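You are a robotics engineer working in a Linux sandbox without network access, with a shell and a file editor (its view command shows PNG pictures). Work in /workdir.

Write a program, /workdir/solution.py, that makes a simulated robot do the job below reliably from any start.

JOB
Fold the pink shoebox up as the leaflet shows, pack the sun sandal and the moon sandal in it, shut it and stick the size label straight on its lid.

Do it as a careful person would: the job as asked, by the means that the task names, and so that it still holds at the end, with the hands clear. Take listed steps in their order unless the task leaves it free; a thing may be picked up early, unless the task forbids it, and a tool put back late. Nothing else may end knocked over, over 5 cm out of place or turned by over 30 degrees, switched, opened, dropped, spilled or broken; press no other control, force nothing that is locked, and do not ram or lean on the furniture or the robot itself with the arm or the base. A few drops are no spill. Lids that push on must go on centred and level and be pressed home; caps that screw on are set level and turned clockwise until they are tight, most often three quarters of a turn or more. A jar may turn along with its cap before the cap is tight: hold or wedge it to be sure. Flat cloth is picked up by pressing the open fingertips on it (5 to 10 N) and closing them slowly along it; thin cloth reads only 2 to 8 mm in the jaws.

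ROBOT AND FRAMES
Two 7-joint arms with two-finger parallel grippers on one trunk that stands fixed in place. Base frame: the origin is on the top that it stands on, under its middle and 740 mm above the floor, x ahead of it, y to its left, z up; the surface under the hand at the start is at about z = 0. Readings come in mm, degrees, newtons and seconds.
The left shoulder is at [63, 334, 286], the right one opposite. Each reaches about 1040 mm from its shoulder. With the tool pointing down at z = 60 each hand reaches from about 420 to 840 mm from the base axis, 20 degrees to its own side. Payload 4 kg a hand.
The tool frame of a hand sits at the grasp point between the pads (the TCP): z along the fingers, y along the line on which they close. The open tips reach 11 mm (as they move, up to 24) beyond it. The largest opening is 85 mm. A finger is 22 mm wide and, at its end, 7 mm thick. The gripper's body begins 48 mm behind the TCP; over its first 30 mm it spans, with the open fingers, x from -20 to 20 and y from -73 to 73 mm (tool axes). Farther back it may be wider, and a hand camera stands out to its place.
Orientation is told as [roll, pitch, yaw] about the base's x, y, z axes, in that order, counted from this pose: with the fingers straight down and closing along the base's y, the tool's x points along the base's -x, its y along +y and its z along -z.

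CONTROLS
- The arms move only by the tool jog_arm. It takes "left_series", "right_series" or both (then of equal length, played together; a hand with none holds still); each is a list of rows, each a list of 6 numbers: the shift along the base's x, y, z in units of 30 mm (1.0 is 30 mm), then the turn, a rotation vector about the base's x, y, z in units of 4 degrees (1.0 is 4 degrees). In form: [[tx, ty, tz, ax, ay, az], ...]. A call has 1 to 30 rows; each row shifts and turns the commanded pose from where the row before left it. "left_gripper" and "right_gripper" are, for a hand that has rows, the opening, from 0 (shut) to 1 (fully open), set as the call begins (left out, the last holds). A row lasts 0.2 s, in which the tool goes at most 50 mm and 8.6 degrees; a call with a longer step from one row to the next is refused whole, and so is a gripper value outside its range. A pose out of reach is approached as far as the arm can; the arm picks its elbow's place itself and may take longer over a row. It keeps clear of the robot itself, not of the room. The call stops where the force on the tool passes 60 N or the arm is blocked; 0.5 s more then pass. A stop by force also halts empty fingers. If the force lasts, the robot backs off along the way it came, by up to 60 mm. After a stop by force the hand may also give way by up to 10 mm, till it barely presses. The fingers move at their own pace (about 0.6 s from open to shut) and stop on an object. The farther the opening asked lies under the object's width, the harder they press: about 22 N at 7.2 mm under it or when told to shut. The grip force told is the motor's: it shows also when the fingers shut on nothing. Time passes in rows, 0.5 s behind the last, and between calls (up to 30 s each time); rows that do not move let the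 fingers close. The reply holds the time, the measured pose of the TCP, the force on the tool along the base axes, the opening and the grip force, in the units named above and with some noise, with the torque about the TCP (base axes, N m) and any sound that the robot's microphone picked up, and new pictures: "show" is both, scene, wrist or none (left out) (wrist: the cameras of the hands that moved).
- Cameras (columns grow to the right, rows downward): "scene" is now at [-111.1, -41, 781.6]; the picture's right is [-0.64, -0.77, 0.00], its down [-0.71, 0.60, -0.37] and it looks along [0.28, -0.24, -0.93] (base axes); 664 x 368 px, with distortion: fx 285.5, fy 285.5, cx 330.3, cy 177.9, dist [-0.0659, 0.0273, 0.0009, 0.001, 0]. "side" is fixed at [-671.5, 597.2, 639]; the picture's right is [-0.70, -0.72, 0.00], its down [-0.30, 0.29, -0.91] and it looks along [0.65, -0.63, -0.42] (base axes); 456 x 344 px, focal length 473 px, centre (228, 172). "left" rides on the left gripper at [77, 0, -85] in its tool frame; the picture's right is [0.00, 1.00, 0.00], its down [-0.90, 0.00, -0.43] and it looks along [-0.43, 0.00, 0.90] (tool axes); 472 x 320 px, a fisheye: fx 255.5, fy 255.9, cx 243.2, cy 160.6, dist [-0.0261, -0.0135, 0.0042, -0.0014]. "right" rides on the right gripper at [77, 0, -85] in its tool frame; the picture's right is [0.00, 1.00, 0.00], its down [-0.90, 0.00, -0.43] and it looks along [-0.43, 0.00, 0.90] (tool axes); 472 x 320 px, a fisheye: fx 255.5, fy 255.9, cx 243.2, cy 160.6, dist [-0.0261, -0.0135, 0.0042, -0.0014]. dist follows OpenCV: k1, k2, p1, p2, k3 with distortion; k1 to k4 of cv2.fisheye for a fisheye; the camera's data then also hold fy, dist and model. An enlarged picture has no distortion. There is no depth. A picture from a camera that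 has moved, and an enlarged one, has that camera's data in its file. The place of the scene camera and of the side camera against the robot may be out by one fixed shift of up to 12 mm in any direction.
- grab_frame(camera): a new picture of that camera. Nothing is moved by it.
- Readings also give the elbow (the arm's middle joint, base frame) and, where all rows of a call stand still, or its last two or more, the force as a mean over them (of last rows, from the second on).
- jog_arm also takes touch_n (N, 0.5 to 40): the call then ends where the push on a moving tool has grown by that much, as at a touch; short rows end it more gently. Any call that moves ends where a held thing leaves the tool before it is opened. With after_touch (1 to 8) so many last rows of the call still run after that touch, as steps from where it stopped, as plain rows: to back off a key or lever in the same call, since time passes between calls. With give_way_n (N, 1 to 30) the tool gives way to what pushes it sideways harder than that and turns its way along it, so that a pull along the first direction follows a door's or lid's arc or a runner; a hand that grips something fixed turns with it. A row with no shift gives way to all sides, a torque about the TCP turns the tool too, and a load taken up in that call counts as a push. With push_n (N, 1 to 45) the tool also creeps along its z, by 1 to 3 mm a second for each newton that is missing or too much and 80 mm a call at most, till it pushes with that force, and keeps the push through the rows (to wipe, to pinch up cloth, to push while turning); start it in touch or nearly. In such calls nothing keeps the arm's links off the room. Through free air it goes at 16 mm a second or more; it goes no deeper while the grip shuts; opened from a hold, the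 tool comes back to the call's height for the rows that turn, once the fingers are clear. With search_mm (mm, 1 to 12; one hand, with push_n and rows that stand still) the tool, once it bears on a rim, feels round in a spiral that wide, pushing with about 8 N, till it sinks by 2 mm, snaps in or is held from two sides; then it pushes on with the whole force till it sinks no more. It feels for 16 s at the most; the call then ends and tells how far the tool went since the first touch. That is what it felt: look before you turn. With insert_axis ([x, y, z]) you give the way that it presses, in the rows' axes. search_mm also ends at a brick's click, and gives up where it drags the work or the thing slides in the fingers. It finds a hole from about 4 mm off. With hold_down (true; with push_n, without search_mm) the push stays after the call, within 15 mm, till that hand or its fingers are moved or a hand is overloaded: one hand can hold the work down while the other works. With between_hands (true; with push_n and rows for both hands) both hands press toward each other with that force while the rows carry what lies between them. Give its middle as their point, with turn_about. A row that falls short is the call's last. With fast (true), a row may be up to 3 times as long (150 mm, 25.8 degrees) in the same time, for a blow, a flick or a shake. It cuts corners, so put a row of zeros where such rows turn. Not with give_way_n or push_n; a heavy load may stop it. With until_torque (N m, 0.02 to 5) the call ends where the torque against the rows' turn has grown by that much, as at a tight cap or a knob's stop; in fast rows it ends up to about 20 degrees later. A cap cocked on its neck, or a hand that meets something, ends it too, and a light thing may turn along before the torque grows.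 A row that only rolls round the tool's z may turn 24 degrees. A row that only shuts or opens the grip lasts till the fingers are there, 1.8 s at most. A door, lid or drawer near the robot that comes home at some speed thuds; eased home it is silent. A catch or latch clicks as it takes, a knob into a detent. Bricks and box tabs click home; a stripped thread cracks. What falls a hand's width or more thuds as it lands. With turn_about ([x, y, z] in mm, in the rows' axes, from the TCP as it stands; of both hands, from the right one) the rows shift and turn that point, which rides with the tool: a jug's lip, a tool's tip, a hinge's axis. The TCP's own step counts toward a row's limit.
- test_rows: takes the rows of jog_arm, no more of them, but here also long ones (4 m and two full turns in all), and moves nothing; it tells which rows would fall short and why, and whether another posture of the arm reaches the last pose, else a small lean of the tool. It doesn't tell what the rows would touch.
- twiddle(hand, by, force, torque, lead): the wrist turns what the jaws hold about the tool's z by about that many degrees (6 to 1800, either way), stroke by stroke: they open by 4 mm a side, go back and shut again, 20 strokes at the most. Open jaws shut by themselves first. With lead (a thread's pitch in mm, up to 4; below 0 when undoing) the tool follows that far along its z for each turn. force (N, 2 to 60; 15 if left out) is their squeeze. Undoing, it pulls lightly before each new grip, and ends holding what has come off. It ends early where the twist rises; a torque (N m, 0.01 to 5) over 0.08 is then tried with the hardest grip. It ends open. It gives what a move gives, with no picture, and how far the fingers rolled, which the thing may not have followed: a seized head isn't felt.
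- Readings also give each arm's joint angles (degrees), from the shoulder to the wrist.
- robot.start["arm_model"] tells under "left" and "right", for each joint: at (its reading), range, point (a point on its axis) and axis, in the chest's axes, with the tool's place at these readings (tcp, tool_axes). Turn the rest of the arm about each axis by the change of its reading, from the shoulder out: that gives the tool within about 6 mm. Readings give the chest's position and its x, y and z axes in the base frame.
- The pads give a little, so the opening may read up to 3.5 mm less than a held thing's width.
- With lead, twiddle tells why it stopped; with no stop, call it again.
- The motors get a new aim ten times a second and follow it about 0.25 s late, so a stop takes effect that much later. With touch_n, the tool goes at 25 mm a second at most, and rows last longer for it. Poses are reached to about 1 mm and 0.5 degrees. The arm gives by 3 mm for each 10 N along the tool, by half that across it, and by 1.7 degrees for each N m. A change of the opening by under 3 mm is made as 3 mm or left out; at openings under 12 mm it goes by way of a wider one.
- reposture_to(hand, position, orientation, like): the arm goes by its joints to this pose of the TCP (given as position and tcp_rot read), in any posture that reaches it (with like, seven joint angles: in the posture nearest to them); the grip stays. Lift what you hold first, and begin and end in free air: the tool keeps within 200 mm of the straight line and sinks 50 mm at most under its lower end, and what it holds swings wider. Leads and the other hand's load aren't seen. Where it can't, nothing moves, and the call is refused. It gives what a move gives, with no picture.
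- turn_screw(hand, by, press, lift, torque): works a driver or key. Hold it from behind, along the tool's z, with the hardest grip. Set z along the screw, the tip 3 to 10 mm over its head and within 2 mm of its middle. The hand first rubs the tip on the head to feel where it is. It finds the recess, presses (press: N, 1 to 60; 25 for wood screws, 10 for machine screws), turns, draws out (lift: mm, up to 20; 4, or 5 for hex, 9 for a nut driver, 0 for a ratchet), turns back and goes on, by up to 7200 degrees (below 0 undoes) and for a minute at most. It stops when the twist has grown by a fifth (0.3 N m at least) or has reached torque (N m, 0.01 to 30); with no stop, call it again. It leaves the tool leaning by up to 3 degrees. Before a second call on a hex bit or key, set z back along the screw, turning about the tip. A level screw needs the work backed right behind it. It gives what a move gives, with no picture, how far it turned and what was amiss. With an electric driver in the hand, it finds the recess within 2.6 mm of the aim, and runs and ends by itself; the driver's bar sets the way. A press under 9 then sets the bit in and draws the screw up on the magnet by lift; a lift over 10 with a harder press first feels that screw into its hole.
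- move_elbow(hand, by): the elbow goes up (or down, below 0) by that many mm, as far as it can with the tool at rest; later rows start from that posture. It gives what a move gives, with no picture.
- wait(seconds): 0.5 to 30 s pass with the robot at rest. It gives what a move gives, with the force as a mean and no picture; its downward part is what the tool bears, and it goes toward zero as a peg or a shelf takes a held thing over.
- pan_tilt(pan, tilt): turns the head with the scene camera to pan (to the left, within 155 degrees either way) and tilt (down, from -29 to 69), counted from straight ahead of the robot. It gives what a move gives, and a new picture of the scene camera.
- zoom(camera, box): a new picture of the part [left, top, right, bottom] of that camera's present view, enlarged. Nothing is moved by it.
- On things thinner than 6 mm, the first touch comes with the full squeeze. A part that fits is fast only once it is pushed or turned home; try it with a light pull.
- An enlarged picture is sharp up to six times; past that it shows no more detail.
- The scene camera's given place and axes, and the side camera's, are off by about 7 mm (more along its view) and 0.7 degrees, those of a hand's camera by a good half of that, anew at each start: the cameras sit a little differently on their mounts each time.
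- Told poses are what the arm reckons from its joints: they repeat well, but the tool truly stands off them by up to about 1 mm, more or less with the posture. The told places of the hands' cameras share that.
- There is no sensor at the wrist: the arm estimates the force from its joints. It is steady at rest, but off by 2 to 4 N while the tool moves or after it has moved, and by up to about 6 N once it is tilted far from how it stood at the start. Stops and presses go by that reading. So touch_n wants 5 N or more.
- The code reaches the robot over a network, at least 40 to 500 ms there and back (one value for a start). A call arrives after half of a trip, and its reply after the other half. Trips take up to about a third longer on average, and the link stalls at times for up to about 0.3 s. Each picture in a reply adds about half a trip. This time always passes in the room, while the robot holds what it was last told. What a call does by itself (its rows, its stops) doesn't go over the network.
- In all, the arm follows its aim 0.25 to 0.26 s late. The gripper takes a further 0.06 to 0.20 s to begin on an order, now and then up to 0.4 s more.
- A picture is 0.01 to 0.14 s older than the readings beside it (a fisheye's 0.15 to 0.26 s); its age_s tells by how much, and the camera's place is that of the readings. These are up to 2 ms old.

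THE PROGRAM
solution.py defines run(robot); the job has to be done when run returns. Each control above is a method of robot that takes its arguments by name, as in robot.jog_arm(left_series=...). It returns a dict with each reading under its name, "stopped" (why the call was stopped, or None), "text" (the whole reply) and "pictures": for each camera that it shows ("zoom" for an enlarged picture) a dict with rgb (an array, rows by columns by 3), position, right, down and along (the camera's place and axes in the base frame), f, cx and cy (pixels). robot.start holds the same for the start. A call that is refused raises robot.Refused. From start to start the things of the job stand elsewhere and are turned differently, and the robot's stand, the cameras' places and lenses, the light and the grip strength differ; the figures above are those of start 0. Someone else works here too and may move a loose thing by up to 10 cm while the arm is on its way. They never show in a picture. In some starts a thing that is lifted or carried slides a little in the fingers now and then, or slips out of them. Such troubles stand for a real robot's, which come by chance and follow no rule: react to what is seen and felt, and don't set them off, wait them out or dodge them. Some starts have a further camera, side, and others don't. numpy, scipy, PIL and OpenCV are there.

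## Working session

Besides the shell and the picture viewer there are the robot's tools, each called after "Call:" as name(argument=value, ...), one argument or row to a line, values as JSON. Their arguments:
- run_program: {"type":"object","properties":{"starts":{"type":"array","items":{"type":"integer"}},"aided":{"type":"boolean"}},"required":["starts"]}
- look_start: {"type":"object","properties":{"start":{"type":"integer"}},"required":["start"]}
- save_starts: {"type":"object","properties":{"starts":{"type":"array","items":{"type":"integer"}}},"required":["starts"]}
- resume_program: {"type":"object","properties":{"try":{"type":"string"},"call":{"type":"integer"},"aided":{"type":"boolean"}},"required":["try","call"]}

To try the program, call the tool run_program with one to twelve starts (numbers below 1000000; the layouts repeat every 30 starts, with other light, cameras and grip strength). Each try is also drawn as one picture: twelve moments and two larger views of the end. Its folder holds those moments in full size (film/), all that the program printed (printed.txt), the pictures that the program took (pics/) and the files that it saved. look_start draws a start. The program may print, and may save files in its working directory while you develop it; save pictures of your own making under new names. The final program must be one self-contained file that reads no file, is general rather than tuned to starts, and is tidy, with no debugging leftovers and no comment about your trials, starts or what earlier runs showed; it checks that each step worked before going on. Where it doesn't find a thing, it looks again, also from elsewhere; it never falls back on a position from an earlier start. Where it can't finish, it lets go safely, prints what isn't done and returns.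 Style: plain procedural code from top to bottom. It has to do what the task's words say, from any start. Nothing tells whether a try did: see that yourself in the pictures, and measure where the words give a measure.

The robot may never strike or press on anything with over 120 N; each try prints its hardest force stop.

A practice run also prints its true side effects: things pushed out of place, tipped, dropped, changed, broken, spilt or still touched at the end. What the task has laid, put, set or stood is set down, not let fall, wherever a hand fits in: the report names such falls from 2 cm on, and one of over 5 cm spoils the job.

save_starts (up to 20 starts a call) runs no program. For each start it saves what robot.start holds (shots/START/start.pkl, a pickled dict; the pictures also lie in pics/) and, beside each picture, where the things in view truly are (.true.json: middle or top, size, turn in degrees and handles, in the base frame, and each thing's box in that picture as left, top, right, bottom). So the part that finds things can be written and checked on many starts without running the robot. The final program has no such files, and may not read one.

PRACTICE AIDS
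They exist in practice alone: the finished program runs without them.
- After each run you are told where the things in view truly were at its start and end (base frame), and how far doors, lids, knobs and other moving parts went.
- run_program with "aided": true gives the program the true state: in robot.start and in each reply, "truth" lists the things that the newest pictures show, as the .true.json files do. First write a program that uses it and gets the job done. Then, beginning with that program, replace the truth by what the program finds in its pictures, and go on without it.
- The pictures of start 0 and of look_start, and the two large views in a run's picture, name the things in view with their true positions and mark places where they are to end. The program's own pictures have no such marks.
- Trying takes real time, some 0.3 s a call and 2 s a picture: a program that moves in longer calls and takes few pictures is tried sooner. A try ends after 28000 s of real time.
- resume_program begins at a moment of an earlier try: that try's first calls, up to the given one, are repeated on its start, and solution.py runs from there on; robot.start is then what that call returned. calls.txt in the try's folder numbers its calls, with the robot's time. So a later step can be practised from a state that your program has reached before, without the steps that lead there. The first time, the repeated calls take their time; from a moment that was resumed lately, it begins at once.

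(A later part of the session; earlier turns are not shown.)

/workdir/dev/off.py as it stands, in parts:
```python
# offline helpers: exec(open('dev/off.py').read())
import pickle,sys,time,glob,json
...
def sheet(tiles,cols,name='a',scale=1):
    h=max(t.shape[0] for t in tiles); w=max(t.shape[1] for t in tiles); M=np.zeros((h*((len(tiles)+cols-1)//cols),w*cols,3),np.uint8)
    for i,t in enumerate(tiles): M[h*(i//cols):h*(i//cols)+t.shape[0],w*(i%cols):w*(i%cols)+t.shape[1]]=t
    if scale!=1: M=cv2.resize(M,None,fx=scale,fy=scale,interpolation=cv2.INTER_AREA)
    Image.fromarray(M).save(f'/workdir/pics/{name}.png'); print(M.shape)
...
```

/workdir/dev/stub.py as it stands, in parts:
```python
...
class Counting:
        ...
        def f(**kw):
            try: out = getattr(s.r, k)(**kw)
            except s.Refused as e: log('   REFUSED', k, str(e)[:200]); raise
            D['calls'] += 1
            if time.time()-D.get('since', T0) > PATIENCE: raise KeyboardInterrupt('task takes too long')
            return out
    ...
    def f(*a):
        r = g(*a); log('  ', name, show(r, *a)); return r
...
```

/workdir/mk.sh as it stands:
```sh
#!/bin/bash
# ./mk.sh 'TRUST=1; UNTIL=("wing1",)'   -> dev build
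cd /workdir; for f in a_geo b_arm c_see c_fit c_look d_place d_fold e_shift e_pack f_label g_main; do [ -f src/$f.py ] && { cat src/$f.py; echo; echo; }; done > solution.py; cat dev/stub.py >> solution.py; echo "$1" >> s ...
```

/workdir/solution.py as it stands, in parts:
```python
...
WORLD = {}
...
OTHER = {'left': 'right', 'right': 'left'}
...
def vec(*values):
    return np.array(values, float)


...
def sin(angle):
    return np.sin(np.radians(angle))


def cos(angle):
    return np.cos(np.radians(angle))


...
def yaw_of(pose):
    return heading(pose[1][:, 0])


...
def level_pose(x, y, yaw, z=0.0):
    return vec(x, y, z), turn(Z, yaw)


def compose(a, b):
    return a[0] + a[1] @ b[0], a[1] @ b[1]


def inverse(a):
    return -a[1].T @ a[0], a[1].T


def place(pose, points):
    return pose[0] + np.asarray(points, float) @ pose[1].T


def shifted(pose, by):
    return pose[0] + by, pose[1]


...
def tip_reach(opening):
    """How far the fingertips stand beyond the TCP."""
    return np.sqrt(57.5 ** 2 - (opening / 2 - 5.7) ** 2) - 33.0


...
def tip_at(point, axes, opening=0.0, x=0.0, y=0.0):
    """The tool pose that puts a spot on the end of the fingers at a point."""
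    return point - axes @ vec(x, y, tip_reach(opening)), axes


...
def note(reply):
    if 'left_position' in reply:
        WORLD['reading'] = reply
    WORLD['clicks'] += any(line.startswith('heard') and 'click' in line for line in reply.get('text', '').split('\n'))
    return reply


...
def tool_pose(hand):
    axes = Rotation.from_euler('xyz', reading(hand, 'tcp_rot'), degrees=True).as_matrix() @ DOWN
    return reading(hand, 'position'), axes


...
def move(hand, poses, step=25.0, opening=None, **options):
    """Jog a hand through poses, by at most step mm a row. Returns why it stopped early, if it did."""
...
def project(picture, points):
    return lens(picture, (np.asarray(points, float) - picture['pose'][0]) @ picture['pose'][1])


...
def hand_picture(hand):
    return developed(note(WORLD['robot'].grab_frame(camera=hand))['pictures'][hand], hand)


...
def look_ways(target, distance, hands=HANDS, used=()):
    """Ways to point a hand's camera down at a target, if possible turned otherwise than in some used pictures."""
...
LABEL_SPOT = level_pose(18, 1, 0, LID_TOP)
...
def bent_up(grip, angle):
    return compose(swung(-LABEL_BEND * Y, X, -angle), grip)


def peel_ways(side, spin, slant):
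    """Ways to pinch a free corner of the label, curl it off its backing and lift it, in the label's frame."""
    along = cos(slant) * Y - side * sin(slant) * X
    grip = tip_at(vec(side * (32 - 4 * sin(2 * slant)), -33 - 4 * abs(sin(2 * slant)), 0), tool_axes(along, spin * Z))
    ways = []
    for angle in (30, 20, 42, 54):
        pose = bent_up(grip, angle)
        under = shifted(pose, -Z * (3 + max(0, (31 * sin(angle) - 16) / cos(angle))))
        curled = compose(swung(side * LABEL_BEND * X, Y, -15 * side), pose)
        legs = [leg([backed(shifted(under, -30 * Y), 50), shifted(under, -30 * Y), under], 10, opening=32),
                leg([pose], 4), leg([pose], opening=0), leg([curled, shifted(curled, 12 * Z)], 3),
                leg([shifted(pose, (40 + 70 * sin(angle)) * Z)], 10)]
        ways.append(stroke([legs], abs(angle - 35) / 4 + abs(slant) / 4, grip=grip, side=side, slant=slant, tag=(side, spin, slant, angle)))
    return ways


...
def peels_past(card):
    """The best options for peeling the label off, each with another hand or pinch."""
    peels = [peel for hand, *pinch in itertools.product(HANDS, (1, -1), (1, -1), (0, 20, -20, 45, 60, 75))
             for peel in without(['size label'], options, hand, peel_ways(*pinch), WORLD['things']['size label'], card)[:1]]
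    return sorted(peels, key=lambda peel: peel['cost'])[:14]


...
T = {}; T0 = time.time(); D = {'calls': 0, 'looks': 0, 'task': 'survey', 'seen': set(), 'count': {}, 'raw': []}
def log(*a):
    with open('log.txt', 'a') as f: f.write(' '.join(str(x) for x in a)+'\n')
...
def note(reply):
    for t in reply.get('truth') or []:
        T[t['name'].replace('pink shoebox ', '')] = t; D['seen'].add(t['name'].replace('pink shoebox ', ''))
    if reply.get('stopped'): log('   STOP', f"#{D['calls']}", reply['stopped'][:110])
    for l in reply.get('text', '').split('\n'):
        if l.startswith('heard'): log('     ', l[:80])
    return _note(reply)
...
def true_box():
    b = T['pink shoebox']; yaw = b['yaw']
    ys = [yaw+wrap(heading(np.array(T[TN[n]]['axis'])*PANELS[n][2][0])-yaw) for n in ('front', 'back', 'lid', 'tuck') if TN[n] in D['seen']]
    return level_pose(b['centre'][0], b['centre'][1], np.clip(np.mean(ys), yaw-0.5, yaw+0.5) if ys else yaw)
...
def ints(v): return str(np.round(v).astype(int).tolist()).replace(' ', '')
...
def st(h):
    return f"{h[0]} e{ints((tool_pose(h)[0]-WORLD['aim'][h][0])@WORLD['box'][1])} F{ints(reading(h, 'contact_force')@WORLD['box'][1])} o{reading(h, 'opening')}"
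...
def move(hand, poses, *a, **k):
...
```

Call:
run_program(
  starts=[82,34],
  aided=true,
)

```text
start 82: the program ran to its end; ended at 2487 s after 1102 calls; force stops 0; side effects: none; picture: runs/073_start82/film.png
truly, at the start (base frame, mm): pink shoebox middle [62.0, 167.0, 1.0], turned -99.0 degrees; sun sandal middle [251.0, 448.0, 14.0], turned -160.0 degrees; pink shoebox inside top [66.0, 166.0, 2.0], turned -99.0 degrees; moon sandal middle [253.0, 266.0, 16.0], turned -112.0 degrees; size label middle [248.0, -202.0, 75.0], turned -89.0 degrees; leaflet middle [508.0, 163.0, 133.0], turned -89.0 degrees; pink shoebox tuck flap middle [336.0, 125.0, 1.0], turned to 0.0 degrees (shut 90.0, open 0.0); pink shoebox right lid wing middle [232.0, 34.0, 1.0], turned to 0.0 degrees (shut 90.0, open 0.0); pink shoebox lid middle [247.0, 139.0, 1.0], turned to 0.0 degrees (shut 90.0, open 0.0); label feeder middle [285.0, -201.0, 38.0], turned -89.0 degrees; pink shoebox right back ear middle [137.0, 42.0, 1.0], turned to 0.0 degrees (shut 90.0, open 0.0); pink shoebox left lid wing middle [264.0, 243.0, 1.0], turned to -0.0 degrees (shut 90.0, open 0.0); pink shoebox back wall middle [155.0, 153.0, 1.0], turned to -0.0 degrees (shut 90.0, open 0.0); pink shoebox left back ear middle [171.0, 264.0, 1.0], turned to -0.0 degrees (shut 90.0, open 0.0); pink shoebox right outer wall middle [44.0, 46.0, 1.0], turned to -0.0 degrees (shut 90.0, open 0.0); pink shoebox right wall top middle [39.0, 10.0, 1.0], turned to 0.0 degrees (shut 90.0, open 0.0)
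truly, at the end (base frame, mm): pink shoebox middle [313.0, 92.0, 1.0], turned 161.0 degrees; sun sandal middle [301.0, 59.0, 16.0], turned 70.0 degrees; pink shoebox inside top [312.0, 88.0, 2.0], turned 161.0 degrees; moon sandal middle [317.0, 117.0, 16.0], turned 70.0 degrees; size label middle [292.0, 82.0, 109.0], turned 161.0 degrees; pink shoebox right lid wing middle [242.0, 119.0, 89.0], turned to 97.2 degrees (shut 90.0, open 0.0); pink shoebox right wall top middle [232.0, 120.0, 69.0], turned to 84.2 degrees (shut 90.0, open 0.0); pink shoebox right back ear middle [221.0, 88.0, 33.0], turned to 89.5 degrees (shut 90.0, open 0.0); pink shoebox right outer wall middle [230.0, 120.0, 35.0], turned to 89.6 degrees (shut 90.0, open 0.0); pink shoebox right inner wall middle [235.0, 119.0, 36.0], turned to 95.2 degrees (shut 90.0, open 0.0); pink shoebox right front ear middle [243.0, 151.0, 34.0], turned to 89.5 degrees (shut 90.0, open 0.0); sample box lid middle [353.0, -525.0, 16.0], turned 0.0 degrees; pink shoebox lid middle [308.0, 77.0, 108.0], turned to 48.9 degrees (shut 90.0, open 0.0); pink shoebox tuck flap middle [333.0, 147.0, 140.0], turned to 53.4 degrees (shut 90.0, open 0.0); pink shoebox back wall middle [294.0, 35.0, 35.0], turned to 90.1 degrees (shut 90.0, open 0.0); pink shoebox front wall middle [333.0, 149.0, 35.0], turned to 89.4 degrees (shut 90.0, open 0.0)
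truly, parts that move: pink shoebox tuck flap turns from 90 (shut) to 0 (open) degrees: 0 at the start, 0 to 143 on the way, 53.4 at the end; pink shoebox right lid wing turns from 90 (shut) to 0 (open) degrees: 0 at the start, -1.5 to 166.5 on the way, 97.2 at the end; pink shoebox lid turns from 90 (shut) to 0 (open) degrees: 0 at the start, -90.9 to 91.5 on the way, 48.9 at the end; pink shoebox right back ear turns from 90 (shut) to 0 (open) degrees: 0 at the start, -6.9 to 147.6 on the way, 89.5 at the end; pink shoebox left lid wing turns from 90 (shut) to 0 (open) degrees: -0 at the start, -7.8 to 165.1 on the way, 96.7 at the end; pink shoebox back wall turns from 90 (shut) to 0 (open) degrees: -0 at the start, -0.1 to 141.5 on the way, 90.1 at the end; pink shoebox left back ear turns from 90 (shut) to 0 (open) degrees: -0 at the start, -6.9 to 145.7 on the way, 89.5 at the end; pink shoebox right outer wall turns from 90 (shut) to 0 (open) degrees: -0 at the start, -0.1 to 90.4 on the way, 89.6 at the end

start 34: the program ran to its end; ended at 1311 s after 654 calls; force stops 0; side effects: none; picture: runs/073_start34/film.png
truly, at the start (base frame, mm): pink shoebox middle [44.0, -161.0, 1.0], turned -97.0 degrees; sun sandal middle [218.0, 209.0, 14.0], turned 67.0 degrees; pink shoebox inside top [48.0, -161.0, 2.0], turned -97.0 degrees; moon sandal middle [238.0, 77.0, 14.0], turned -104.0 degrees; size label middle [269.0, -348.0, 75.0], turned -100.0 degrees; leaflet middle [497.0, -59.0, 133.0], turned -91.0 degrees; label feeder middle [306.0, -354.0, 38.0], turned -100.0 degrees; sample box lid middle [353.0, -725.0, 16.0], turned 0.0 degrees; pink shoebox tuck flap middle [319.0, -195.0, 1.0], turned to -0.0 degrees (shut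 90.0, open 0.0); pink shoebox left lid wing middle [244.0, -79.0, 1.0], turned to 0.0 degrees (shut 90.0, open 0.0); pink shoebox right lid wing middle [218.0, -289.0, 1.0], turned to 0.0 degrees (shut 90.0, open 0.0); pink shoebox lid middle [230.0, -184.0, 1.0], turned to -0.0 degrees (shut 90.0, open 0.0); heel tip carton middle [558.0, -750.0, 12.0], turned -180.0 degrees
truly, at the end (base frame, mm): pink shoebox middle [379.0, 380.0, 1.0], turned 6.0 degrees; sun sandal middle [378.0, 414.0, 16.0], turned 102.0 degrees; pink shoebox inside top [379.0, 384.0, 2.0], turned 6.0 degrees; moon sandal middle [380.0, 358.0, 16.0], turned 95.0 degrees; size label middle [398.0, 382.0, 68.0], turned 5.0 degrees; pink shoebox lid middle [379.0, 380.0, 67.0], turned to 91.1 degrees (shut 90.0, open 0.0); pink shoebox right wall top middle [465.0, 389.0, 69.0], turned to 94.4 degrees (shut 90.0, open 0.0); pink shoebox left wall top middle [294.0, 371.0, 69.0], turned to 91.1 degrees (shut 90.0, open 0.0); pink shoebox back wall middle [373.0, 439.0, 35.0], turned to 90.9 degrees (shut 90.0, open 0.0); leaflet middle [507.0, -61.0, 133.0], turned -93.0 degrees; pink shoebox right lid wing middle [458.0, 388.0, 41.0], turned to 92.3 degrees (shut 90.0, open 0.0); pink shoebox right inner wall middle [462.0, 389.0, 35.0], turned to 85.0 degrees (shut 90.0, open 0.0); pink shoebox left lid wing middle [302.0, 371.0, 41.0], turned to 95.6 degrees (shut 90.0, open 0.0); pink shoebox right outer wall middle [467.0, 389.0, 35.0], turned to 89.6 degrees (shut 90.0, open 0.0); pink shoebox left back ear middle [290.0, 403.0, 33.0], turned to 89.6 degrees (shut 90.0, open 0.0); pink shoebox left inner wall middle [297.0, 371.0, 35.0], turned to 88.3 degrees (shut 90.0, open 0.0)
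truly, parts that move: pink shoebox tuck flap turns from 90 (shut) to 0 (open) degrees: -0 at the start, -0 to 144 on the way, 88.5 at the end; pink shoebox left lid wing turns from 90 (shut) to 0 (open) degrees: 0 at the start, -0.7 to 164.4 on the way, 95.6 at the end; pink shoebox right lid wing turns from 90 (shut) to 0 (open) degrees: 0 at the start, -1.6 to 158.5 on the way, 92.3 at the end; pink shoebox lid turns from 90 (shut) to 0 (open) degrees: -0 at the start, -88.5 to 91.5 on the way, 91.1 at the end; pink shoebox back wall turns from 90 (shut) to 0 (open) degrees: -0 at the start, -0.1 to 138.2 on the way, 90.9 at the end; pink shoebox left back ear turns from 90 (shut) to 0 (open) degrees: 0 at the start, -4.2 to 148.3 on the way, 89.6 at the end; pink shoebox right back ear turns from 90 (shut) to 0 (open) degrees: 0 at the start, -4.7 to 147.7 on the way, 89.6 at the end; pink shoebox left outer wall turns from 90 (shut) to 0 (open) degrees: -0 at the start, -0 to 90.5 on the way, 89.6 at the end
```

```bash
cd /workdir; ./lg.py 073_start82 073_start34
```

```text
073_start82 sh[60,170] si[251,-203] su[250,449] mo[252,265]
front_wall#33 F[197,425,-166] <r14/50> su[254,443] su[348,453] su[348,453]<l13/58> su[346,455]<l27/45> su[462,-168]<l15/59> mo[254,265]<l33/46> mo[42,629]<l37/23>D <r15/49>D <r36/27>D <r40/14>D <l35/17>D <l41/8>D <r8/58>D <l4/37>D <l52/10>D <l26/29 r17/27> front=97 fe+=-42 fe-=-42 
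tuck_lift#228 F[197,430,-164] <r2/55 l15/32> tuck=80 
back_wall#246 F[316,391,-313] <l21/65> mo[42,627]<l19/38> mo[34,852]<l31/27>S <l37/28>S <l14/41 r38/12> back=68 lid=-48 tuck=41 
earfr1#314 F[348,455,62] <r37/9> back=64 S <l15/33 r7/49> front=87 fe+=85 
earba1#345 <l12/35 r7/49> back=68 lid=-53 be+=85 
earfr-1#366 F[287,398,42] <l49/11> back=63 S <l8/42>S <r14/37 l12/35> fe-=85 
earba-1#416 F[90,518,-28] <l39/10>S <l15/59>S <l35/19>S <l17/35 r13/34> back=68 lid=-56 be-=84 
side_crease1#473 F[172,424,-60] <l43/17>S <l41/12> back=65 S <l21/47> back=62 D <l37/21> lid=-53 S <r4/40 l35/12> o+=43 i+=65 
side_roll1#551 F[212,386,-39] <l11/43>D D! F[211,396,-38] <r37/11> o+=40 D <l47/19>S <r36/29 l28/31> STOP#606:left click,click |fell short right [-2,-2,-30] [64,58,-25,77,-114,-34,-73] back=90 fe+=90 be+=90 o+=90 r+=87 i+=93 
side_crease-1#619 F[231,328,-114] <l31/49>S <l15/45 r32/14> o-=42 r-=3 i-=65 
side_roll-1#664 <l24/17 r8/43> STOP#674:left click,click lid=-57 fe-=90 be-=90 o-=90 r-=95 i-=85 
packsu#687 <r16/48> su[462,-166]<r43/41>
nudge#710 <r10/27> su[248,312]B[3,30,16]
packmo#732 F[189,117,-99] <r26/49> r+=84 S <l17/35> mo[34,854]<l46/60>
wing1#767 <r27/15 l5/32> w+=98 
wing-1#784 <l31/18 r4/52> w-=97 
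raise_lid#801 F[273,-15,-140] <r15/27> front=90 S <r6/79> lid=21 
tuck_in#827 <l16/47 r15/22> lid=72 tuck=103 L106err[-0.7,-0.0,0.5]tuck-20 
press_lid#848 <l3/74> L107err[0.1,0.3,0.5]tuck-19 lid=92 tuck=88 
label#861 F[275,-18,-140] si[249,-201]<r86/14> si[251,-205]
label#875 F[275,-18,-140] <r101/38> |sheet112 ([-5., 1., 0.]),1.0) (true,[ 0.7,-2.8,-4.4]),-138.0,66,-140)<r99/38> |label_holder None lid=81 tuck=98 L113err[0.8,0.4,0.4]lid-14 tuck+27 |sheet114 ([-28.,-30., 0.]),-23.5) (true,[ -6.5,-26.3, 40.4]),161.0,41,-176)
press_lid#893 <r1/70> |REJECT0.26_115 [313,92,161] lid=49 tuck=53 | err [-4. 35.1 23.1] lid+18 tuck+71 r++6 i+-5 r--4 |REJECT0.32_116 [313,92,161] | err [-4. 35.1 23.1] lid+18 tuck+71 r++6 i+-5 r--4 i-+5 |REJECT0.32_117 [313,92,161] | err [-4. 35.1 23.1] lid+18 tuck+71 r++6 i+-5 r--4 i-+5 |PRINT Trying again: the box cannot be made out. find118sun? guesssun? guesssun? guesssun? guesssun? guesssun? guesssun? guesssun? guesssun? guesssun? guesssun? |PRINT Trying again: the sun sandal is not to be found. find119sun? guesssun? guesssun? guesssun? guesssun? guesssun? guesssun? guesssun? guesssun? guesssun? guesssun? |PRINT Trying again: the sun sandal is not to be found. find120sun? guesssun? gue

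073_start34 sh[40,-160] si[268,-349] su[217,208] mo[237,77]
front_wall#33 F[210,191,-56] <r10/55> su[219,206]<r17/38> su[460,-403]<l22/65> mo[237,77]<l20/64> mo[433,620]<r12/37>D <r12/29>D <r10/40>D <l27/28>D <r14/26 l10/38> front=96 fe+=-40 fe-=-40 
tuck_lift#139 F[179,158,-48] <r6/43>S <l4/55 r22/21> tuck=80 
back_wall#170 <l9/35 r37/10> back=66 lid=-46 tuck=43 
earfr1#192 F[385,286,38] <l16/34>S <l12/37 r7/42> front=87 fe+=85 L30err[-1.2,0.4,-0.1]fe+-12 
earba1#228 <l15/33 r3/45> L31err[-0.5,0.5,-0.1]fe+-11 lid=-53 be+=84 L32err[0.0,0.8,0.1]fe+-11 
earfr-1#249 <r16/22 l25/23> L33err[1.0,-0.3,0.3]fe+-11 fe-=84 L34err[0.1,-0.6,0.4]fe+-11 
earba-1#269 <r2/35 l23/23> L35err[0.1,-0.6,0.5]fe+-11 be-=85 L36err[1.0,0.2,0.2]fe+-11 
side_crease1#288 F[376,251,62] <r8/34> L37err[0.9,-0.8,-0.0]fe+-11 back=62 L38err[0.1,-1.3,0.4]fe+-10 S <l5/50 r26/24> L39err[1.0,-0.3,0.5]fe+-10 o+=45 i+=67 L40err[-0.1,0.4,0.3]fe+-10 
side_roll1#324 <l19/27 r7/43> L41err[-0.4,-0.1,0.2]fe+-10 STOP#341:left click,click back=90 fe+=90 be+=90 o+=90 r+=95 i+=84 
side_crease-1#350 F[334,296,53] <l6/43> front=90 S <r6/40 l24/14> be-=89 o-=39 i-=60 
side_roll-1#391 <r17/32 l3/72> be-=86 STOP#402:left click,click |fell short right [-1,-2,-24] [27,75,-67,73,41,56,61] fe-=90 be-=90 o-=90 r-=92 i-=88 
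packsu#415 <r10/38> su[460,-401] REF<r38/68>
nudge#437 <r20/26> su[325,311]B[2,34,16]
packmo#452 F[406,329,68] <r10/52>S <l9/49> mo[433,620]<l36/59> STOP#481:touch 
wing1#483 F[406,328,68] <l26/15 r32/40> w+=93 
wing-1#501 <r9/39 l5/52> w-=96 
raise_lid#517 F[379,376,5] <r14/83>S <l3/116> lid=20 
tuck_in#543 <r5/42 l16/33> lid=71 tuck=103 
press_lid#564 <l3/74> lid=91 tuck=88 
label#578 si[268,-349]<r30/36> si[268,-351]
label#588 <r33/44 l-13/187> |sheet73 ([-4., 4., 0.]),-2.0) (true,[-0.7, 0.9,-5.6]),3.0,43,6)<r30/46> |label_holder ([43. ,26. ,68.6]),210,0,0) |sheet75 ([-1., 0., 0.]),-1.5) (true,[1. ,0.3,0.4]),5.0,2,6)
rub#615 <l1/61> |DONE t1311 real1826 cpu133
```

```bash
cd /workdir; cat > /tmp/x.py <<'EOF'
def label_holder(lay):
    hand=lay['hand']; tiles=[]
    def snap(t):
        p=hand_picture(OTHER[hand]); c=project(p,tool_pose(hand)[0]+15*tool_pose(hand)[1][:,2]).astype(int)
        z=note(WORLD['robot'].zoom(camera=OTHER[hand],box=[int(max(0,c[0]-55)),int(max(0,c[1]-45)),int(c[0]+55),int(c[1]+45)]))['pictures']['zoom']['rgb']
        Image.fromarray(cv2.resize(z,(385,315))).save(f'x{len(tiles):02d}.png'); Image.fromarray(hand_picture(hand)['rgb'][60:260,130:360]).save(f'y{len(tiles):02d}.png'); tiles.append(1)
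        e=compose(inverse(WORLD['box']),true_box()); log('   x',t,st(hand),ints([*e[0][:2],yaw_of(e)]),T['lid']['now'],place(inverse(WORLD['box']),T['size label']['centre']),T['size label']['foot_top_z'])
    snap('laid')
    last=compose(WORLD['box'],lay['acts'][0][-1]['poses'][-1]); tip=place(last,Z*tip_reach(0)); s=np.sign(last[1][2,1])
    back=WORLD['box'][1]@X*lay['peel']['side']
    for o in (12,24):
        move(hand,[tip_at(tip,last[1],o,y=-s*o/2)],5,o); snap(o)
    for d in (5,10,15,20,30,45):
        move(hand,[tip_at(tip+d*back+2*Z,last[1],24,y=-s*12)],5); snap(d)
    raise KeyboardInterrupt
_pair=pairings
def pairings(ways,helps=None,*a):
    if ways and 'sheet' in ways[0] and helps is None:
        w=look_ways(place(LABEL_SPOT,(0,0,20)),230); r=_pair(ways,w,*a)
        if r: return r
    return _pair(ways,helps,*a)
EOF
./mk.sh 'TRUST=2; MOST=3; PATIENCE=400; RESUME=("070_start36/at560",)' && sed -i 's/(0, 20, -20, 45, 60, 75))/(60,))/; s/for angle in (30, 20, 42, 54):/for angle in (42,54):/' solution.py && cat /tmp/x.py >> solution.py
```

```text
(no output)
```

Call:
resume_program(
  try="070_start36",
  call=560,
  aided=true,
)

```text
start 36: the program ran to its end; ended at 1120 s after 58 calls; force stops 1, the hardest at 70 N; side effects: tb label is still touched; picture: runs/074_start36/film.png
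truly, at the start (base frame, mm): pink shoebox middle [267.0, -380.0, 1.0], turned -58.0 degrees; sun sandal middle [166.0, -23.0, 14.0], turned -90.0 degrees; pink shoebox inside top [271.0, -378.0, 2.0], turned -58.0 degrees; moon sandal middle [269.0, -95.0, 14.0], turned -52.0 degrees; size label middle [531.0, -489.0, 75.0], turned -70.0 degrees; leaflet middle [573.0, -82.0, 133.0], turned -49.0 degrees; pink shoebox left lid wing middle [370.0, -190.0, 1.0], turned to 0.0 degrees (shut 90.0, open 0.0); pink shoebox left back ear middle [285.0, -235.0, 1.0], turned to 0.0 degrees (shut 90.0, open 0.0); pink shoebox right inner wall middle [372.0, -544.0, 1.0], turned to 0.0 degrees (shut 90.0, open 0.0); pink shoebox tuck flap middle [501.0, -232.0, 1.0], turned to -0.0 degrees (shut 90.0, open 0.0); pink shoebox right wall top middle [352.0, -514.0, 1.0], turned to 0.0 degrees (shut 90.0, open 0.0); pink shoebox lid middle [425.0, -280.0, 1.0], turned to -0.0 degrees (shut 90.0, open 0.0); label feeder middle [565.0, -477.0, 38.0], turned -70.0 degrees; pink shoebox right outer wall middle [333.0, -483.0, 1.0], turned to -0.0 degrees (shut 90.0, open 0.0); pink shoebox left inner wall middle [163.0, -215.0, 1.0], turned to 0.0 degrees (shut 90.0, open 0.0); pink shoebox left wall top middle [182.0, -246.0, 1.0], turned to 0.0 degrees (shut 90.0, open 0.0)
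truly, at the end (base frame, mm): pink shoebox middle [441.0, -307.0, 1.0], turned -70.0 degrees; sun sandal middle [475.0, -305.0, 16.0], turned 19.0 degrees; pink shoebox inside top [444.0, -306.0, 2.0], turned -70.0 degrees; moon sandal middle [415.0, -319.0, 16.0], turned -160.0 degrees; size label middle [444.0, -329.0, 86.0], turned -72.0 degrees; pink shoebox lid middle [441.0, -307.0, 67.0], turned to 91.5 degrees (shut 90.0, open 0.0); pink shoebox front wall middle [384.0, -327.0, 35.0], turned to 89.6 degrees (shut 90.0, open 0.0); pink shoebox tuck flap middle [386.0, -327.0, 34.0], turned to 88.1 degrees (shut 90.0, open 0.0); pink shoebox left wall top middle [412.0, -226.0, 69.0], turned to 90.3 degrees (shut 90.0, open 0.0); pink shoebox left lid wing middle [415.0, -235.0, 41.0], turned to 97.1 degrees (shut 90.0, open 0.0); pink shoebox left front ear middle [380.0, -237.0, 34.0], turned to 89.5 degrees (shut 90.0, open 0.0); pink shoebox left inner wall middle [413.0, -229.0, 36.0], turned to 89.1 degrees (shut 90.0, open 0.0); pink shoebox left outer wall middle [411.0, -224.0, 35.0], turned to 89.6 degrees (shut 90.0, open 0.0); pink shoebox left back ear middle [443.0, -215.0, 33.0], turned to 89.5 degrees (shut 90.0, open 0.0); pink shoebox back wall middle [497.0, -287.0, 35.0], turned to 90.5 degrees (shut 90.0, open 0.0); pink shoebox right wall top middle [469.0, -388.0, 69.0], turned to 93.2 degrees (shut 90.0, open 0.0)
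truly, parts that move: pink shoebox left lid wing turns from 90 (shut) to 0 (open) degrees: 0 at the start, -1.5 to 165.8 on the way, 97.1 at the end; pink shoebox left back ear turns from 90 (shut) to 0 (open) degrees: 0 at the start, -4.1 to 148.8 on the way, 89.5 at the end; pink shoebox right inner wall turns from 90 (shut) to 0 (open) degrees: 0 at the start, -0.1 to 137.5 on the way, 86.1 at the end; pink shoebox tuck flap turns from 90 (shut) to 0 (open) degrees: -0 at the start, -0 to 141.1 on the way, 88.1 at the end; pink shoebox right wall top turns from 90 (shut) to 0 (open) degrees: 0 at the start, -0.1 to 96.1 on the way, 93.2 at the end; pink shoebox lid turns from 90 (shut) to 0 (open) degrees: -0 at the start, -90.2 to 91.5 on the way, 91.5 at the end; pink shoebox right outer wall turns from 90 (shut) to 0 (open) degrees: -0 at the start, -0.1 to 90.5 on the way, 89.6 at the end; pink shoebox left inner wall turns from 90 (shut) to 0 (open) degrees: 0 at the start, 0 to 139.4 on the way, 89.1 at the end
```

```bash
cd /workdir; grep "   x\|ready" runs/074_start36/log.txt | cut -c1-200; python3 - <<'EOF'
exec(open('dev/off.py').read())
sheet([np.hstack([np.array(Image.open(f)),cv2.resize(np.array(Image.open(f.replace('/x','/y'))),(362,315))]) for f in sorted(glob.glob('runs/074_start36/x*.png'))],3,scale=0.8)
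EOF
```

```text
  ready 10 [('l', 104, 10, (-1, -1, 60, 42)), ('r', 3, 0, None)]
  ready 8 [('l', 109, 34, ((-1, -1, 60, 42), 35)), ('r', -14, 116, None)]
  ready 5 [('l', 105, 38, ((-1, -1, 60, 42), 35)), ('r', 2, 140, None)]
   x laid l e[0,0,1] F[-3,-2,0] o0.4 [-1,1,0] 91.5 [21.7 -0.2 77. ] [66.0, 87.0]
   x 12 l e[0,0,0] F[-1,-4,-3] o11.5 [0,2,0] 91.5 [21.7 -0.2 77. ] [66.0, 89.0]
   x 24 l e[0,0,0] F[-3,-2,-4] o23.5 [0,1,0] 91.5 [21.7 -0.2 77. ] [66.0, 87.0]
   x 5 l e[0,0,0] F[-1,-1,-3] o23.5 [-1,0,0] 91.5 [20.3 -2.9 82. ] [66.0, 99.0]
   x 10 l e[0,0,0] F[0,0,-3] o23.5 [-2,-2,-1] 91.5 [20.3 -5.1 84. ] [66.0, 102.0]
   x 15 l e[0,0,-1] F[0,0,-3] o23.5 [-3,-5,-2] 91.5 [18.  -9.6 85. ] [66.0, 104.0]
   x 20 l e[0,0,0] F[0,-2,-2] o23.5 [-7,-7,-2] 91.5 [ 14.  -10.9  86. ] [66.0, 105.0]
   x 30 l e[0,0,0] F[1,-2,-2] o23.5 [-16,-7,-5] 91.5 [  5.  -13.1  86. ] [66.0, 105.0]
   x 45 l e[0,0,-1] F[1,-3,-1] o23.5 [-29,-8,-8] 91.5 [ -8.4 -15.2  86. ] [66.0, 105.0]
(756, 1793, 3)
```

View /workdir/pics/a.png

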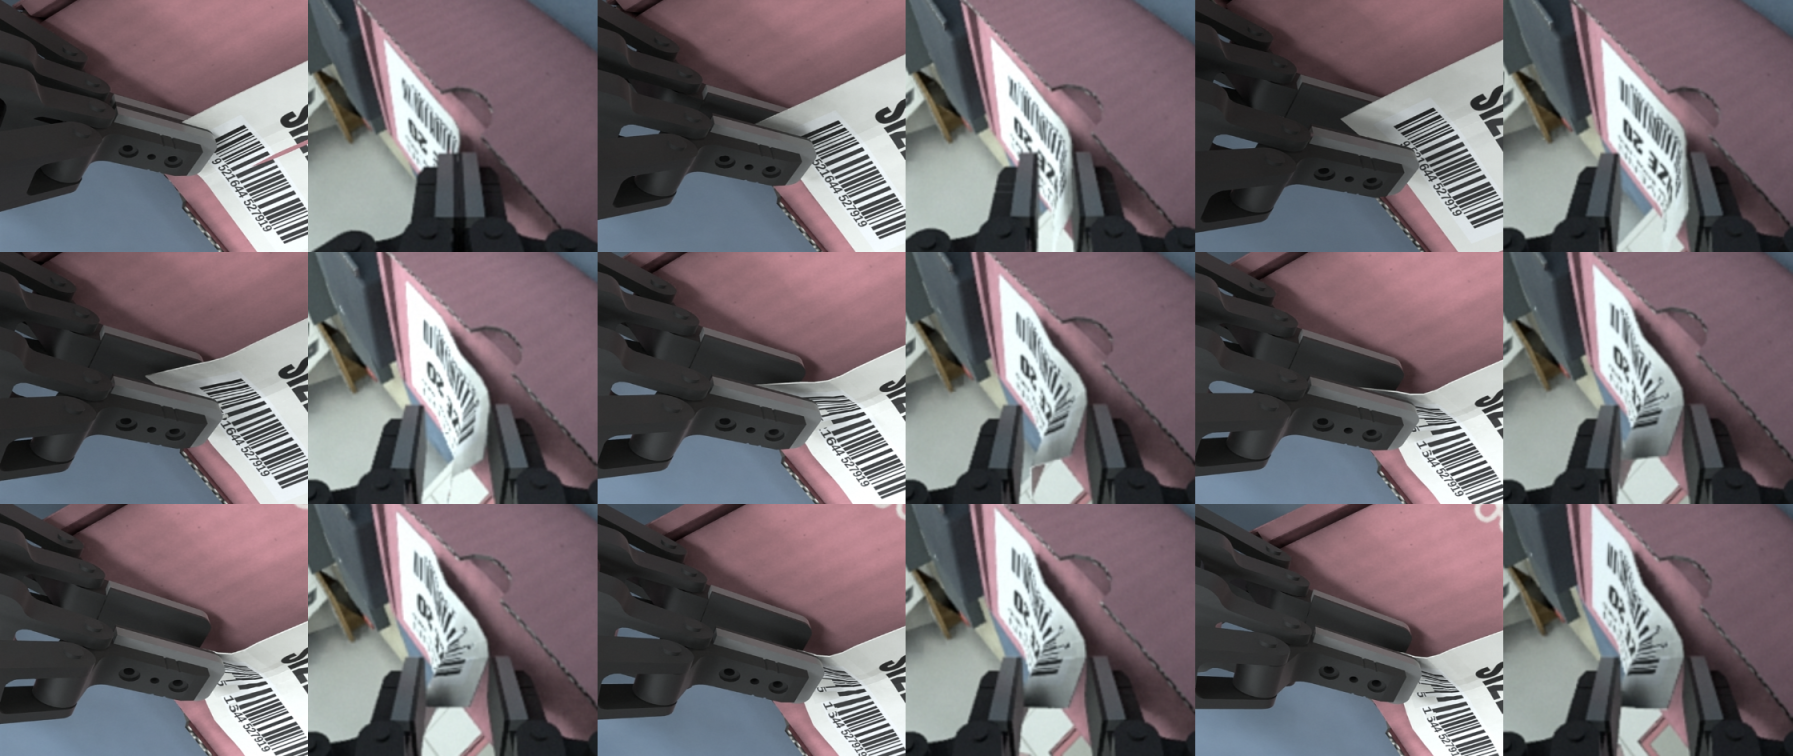

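```bash
cd /workdir && python3 - <<'EOF'
s=open('/tmp/x.py').read()
i=s.index("    last=compose"); j=s.index("    raise Key")
s=s[:i]+'''    peel=lay['peel']; quarter=level_pose(0,0,90*peel['side']*(peel['slant']>50))
    spot,grip=compose(WORLD['box'],compose(LABEL_SPOT,quarter)),compose(inverse(quarter),peel['grip'])
    A=66; last=compose(spot,bent_up(grip,A)); move(hand,[compose(spot,bent_up(grip,a)) for a in (45,55,A)],4); snap('steep')
    tip=place(last,Z*tip_reach(0)); along=spot[1]@vec(0,cos(A),-sin(A)); up=spot[1]@vec(0,sin(A),cos(A)); s=np.sign(last[1][:,1]@up)
    move(hand,[last],5,8); snap('open')
    for d in (3,6,8):
        move(hand,[shifted(last,d*along)],5); snap(d)
    move(hand,[shifted(last,4*along)],5,26); snap('wide')
    for d in (10,20,40):
        move(hand,[shifted(last,spot[1]@vec(0,-.8,.6)*d)],5); snap(d)
'''+s[j:]
open('/tmp/x.py','w').write(s)
EOF
cat > /tmp/show.sh <<'EOF'
cd /workdir; grep "   x\|ready" runs/$1/log.txt | cut -c1-200; python3 - $1 <<'EOG'
exec(open('dev/off.py').read())
sheet([np.hstack([np.array(Image.open(f)),cv2.resize(np.array(Image.open(f.replace('/x','/y'))),(362,315))]) for f in sorted(glob.glob(f'runs/{sys.argv[1]}/x*.png'))],3,scale=0.7)
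EOG
EOF
./mk.sh 'TRUST=2; MOST=3; PATIENCE=400; RESUME=("070_start36/at560",)' && sed -i 's/(0, 20, -20, 45, 60, 75))/(60,))/; s/for angle in (30, 20, 42, 54):/for angle in (42,54):/' solution.py && cat /tmp/x.py >> solution.py
```

```text
(no output)
```

Call:
resume_program(
  try="070_start36",
  call=560,
  aided=true,
)

```text
start 36: the program ran to its end; ended at 1127 s after 67 calls; force stops 0; side effects: none; picture: runs/075_start36/film.png
truly, at the start (base frame, mm): pink shoebox middle [267.0, -380.0, 1.0], turned -58.0 degrees; sun sandal middle [166.0, -23.0, 14.0], turned -90.0 degrees; pink shoebox inside top [271.0, -378.0, 2.0], turned -58.0 degrees; moon sandal middle [269.0, -95.0, 14.0], turned -52.0 degrees; size label middle [531.0, -489.0, 75.0], turned -70.0 degrees; leaflet middle [573.0, -82.0, 133.0], turned -49.0 degrees; pink shoebox left lid wing middle [370.0, -190.0, 1.0], turned to 0.0 degrees (shut 90.0, open 0.0); pink shoebox left back ear middle [285.0, -235.0, 1.0], turned to 0.0 degrees (shut 90.0, open 0.0); pink shoebox right inner wall middle [372.0, -544.0, 1.0], turned to 0.0 degrees (shut 90.0, open 0.0); pink shoebox tuck flap middle [501.0, -232.0, 1.0], turned to -0.0 degrees (shut 90.0, open 0.0); pink shoebox right wall top middle [352.0, -514.0, 1.0], turned to 0.0 degrees (shut 90.0, open 0.0); pink shoebox lid middle [425.0, -280.0, 1.0], turned to -0.0 degrees (shut 90.0, open 0.0); label feeder middle [565.0, -477.0, 38.0], turned -70.0 degrees; pink shoebox right outer wall middle [333.0, -483.0, 1.0], turned to -0.0 degrees (shut 90.0, open 0.0); pink shoebox left inner wall middle [163.0, -215.0, 1.0], turned to 0.0 degrees (shut 90.0, open 0.0); pink shoebox left wall top middle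 [182.0, -246.0, 1.0], turned to 0.0 degrees (shut 90.0, open 0.0)
truly, at the end (base frame, mm): size label middle [466.0, -340.0, 68.0], turned -67.0 degrees; pink shoebox lid middle [459.0, -323.0, 67.0], turned to 91.3 degrees (shut 90.0, open 0.0); pink shoebox left wall top middle [422.0, -244.0, 69.0], turned to 90.3 degrees (shut 90.0, open 0.0); pink shoebox front wall middle [404.0, -348.0, 35.0], turned to 89.6 degrees (shut 90.0, open 0.0); pink shoebox tuck flap middle [406.0, -347.0, 34.0], turned to 88.3 degrees (shut 90.0, open 0.0); pink shoebox left lid wing middle [426.0, -253.0, 41.0], turned to 97.1 degrees (shut 90.0, open 0.0); pink shoebox left front ear middle [392.0, -259.0, 34.0], turned to 89.5 degrees (shut 90.0, open 0.0); pink shoebox left inner wall middle [424.0, -247.0, 36.0], turned to 89.1 degrees (shut 90.0, open 0.0); pink shoebox left outer wall middle [421.0, -242.0, 35.0], turned to 89.6 degrees (shut 90.0, open 0.0); pink shoebox right wall top middle [495.0, -401.0, 69.0], turned to 93.2 degrees (shut 90.0, open 0.0); pink shoebox back wall middle [513.0, -298.0, 35.0], turned to 90.7 degrees (shut 90.0, open 0.0); pink shoebox right inner wall middle [494.0, -398.0, 35.0], turned to 86.1 degrees (shut 90.0, open 0.0); pink shoebox right outer wall middle [496.0, -403.0, 35.0], turned to 89.6 degrees (shut 90.0, open 0.0); label feeder middle [565.0, -477.0, 38.0], turned -70.0 degrees; leaflet middle [578.0, -78.0, 133.0], turned -50.0 degrees
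truly, parts that move: pink shoebox left lid wing turns from 90 (shut) to 0 (open) degrees: 0 at the start, 0 to 97.1 on the way, 97.1 at the end; pink shoebox left back ear turns from 90 (shut) to 0 (open) degrees: 0 at the start, 0 to 0 on the way, 0 at the end; pink shoebox right inner wall turns from 90 (shut) to 0 (open) degrees: 0 at the start, 0 to 86.1 on the way, 86.1 at the end; pink shoebox tuck flap turns from 90 (shut) to 0 (open) degrees: -0 at the start, -0 to 88.3 on the way, 88.3 at the end; pink shoebox right wall top turns from 90 (shut) to 0 (open) degrees: 0 at the start, 0 to 93.3 on the way, 93.2 at the end; pink shoebox lid turns from 90 (shut) to 0 (open) degrees: -0 at the start, -0 to 91.5 on the way, 91.3 at the end; pink shoebox right outer wall turns from 90 (shut) to 0 (open) degrees: -0 at the start, -0 to 89.6 on the way, 89.6 at the end; pink shoebox left inner wall turns from 90 (shut) to 0 (open) degrees: 0 at the start, 0 to 89.1 on the way, 89.1 at the end
```

```bash
bash /tmp/show.sh 075_start36
```

```text
  ready 10 [('l', 104, 10, (-1, -1, 60, 42)), ('r', 3, 0, None)]
  ready 8 [('l', 109, 34, ((-1, -1, 60, 42), 35)), ('r', -14, 116, None)]
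  ready 8 [('l', 105, 38, ((-1, -1, 60, 42), 35)), ('r', -16, 105, None)]
  ready 5 [('l', 104, 38, ((-1, -1, 60, 42), 35)), ('r', 2, 140, None)]
   x laid l e[0,0,1] F[-2,-2,0] o0.4 [-1,1,0] 91.5 [21.3 -0.2 77. ] [66.0, 88.0]
   x steep l e[0,1,0] F[-2,-1,1] o0.4 [-1,1,-2] 91.4 [28.5 -1.7 82. ] [66.0, 98.0]
   x open l e[0,0,-1] F[-1,-2,-2] o8.0 [-1,1,-2] 91.4 [26.7 -0.8 81. ] [66.0, 96.0]
   x 3 l e[0,0,0] F[-1,-2,-2] o8.0 [-1,1,-2] 91.4 [26.7 -0.8 81. ] [66.0, 95.0]
   x 6 l e[0,0,1] F[-2,-2,1] o8.0 [-1,1,-2] 91.4 [27.6 -1.3 81. ] [66.0, 96.0]
   x 8 l e[-1,0,2] F[-2,-2,3] o8.0 [0,1,-2] 91.3 [27.6 -1.3 81. ] [66.0, 96.0]
   x wide l e[0,-1,1] F[0,-3,1] o26.0 [0,1,-3] 91.3 [15.  -1.5 81. ] [66.0, 95.0]
   x 10 l e[0,1,-1] F[0,-2,-2] o25.6 [0,1,-3] 91.3 [15.  -1.5 80. ] [66.0, 94.0]
   x 20 l e[0,0,0] F[1,-3,-2] o25.6 [0,1,-3] 91.3 [15.  -1.5 81. ] [66.0, 95.0]
   x 40 l e[0,0,0] F[0,-3,-2] o25.6 [0,1,-3] 91.3 [11.5 -1.8 68. ] [66.0, 70.0]
(882, 1569, 3)
```

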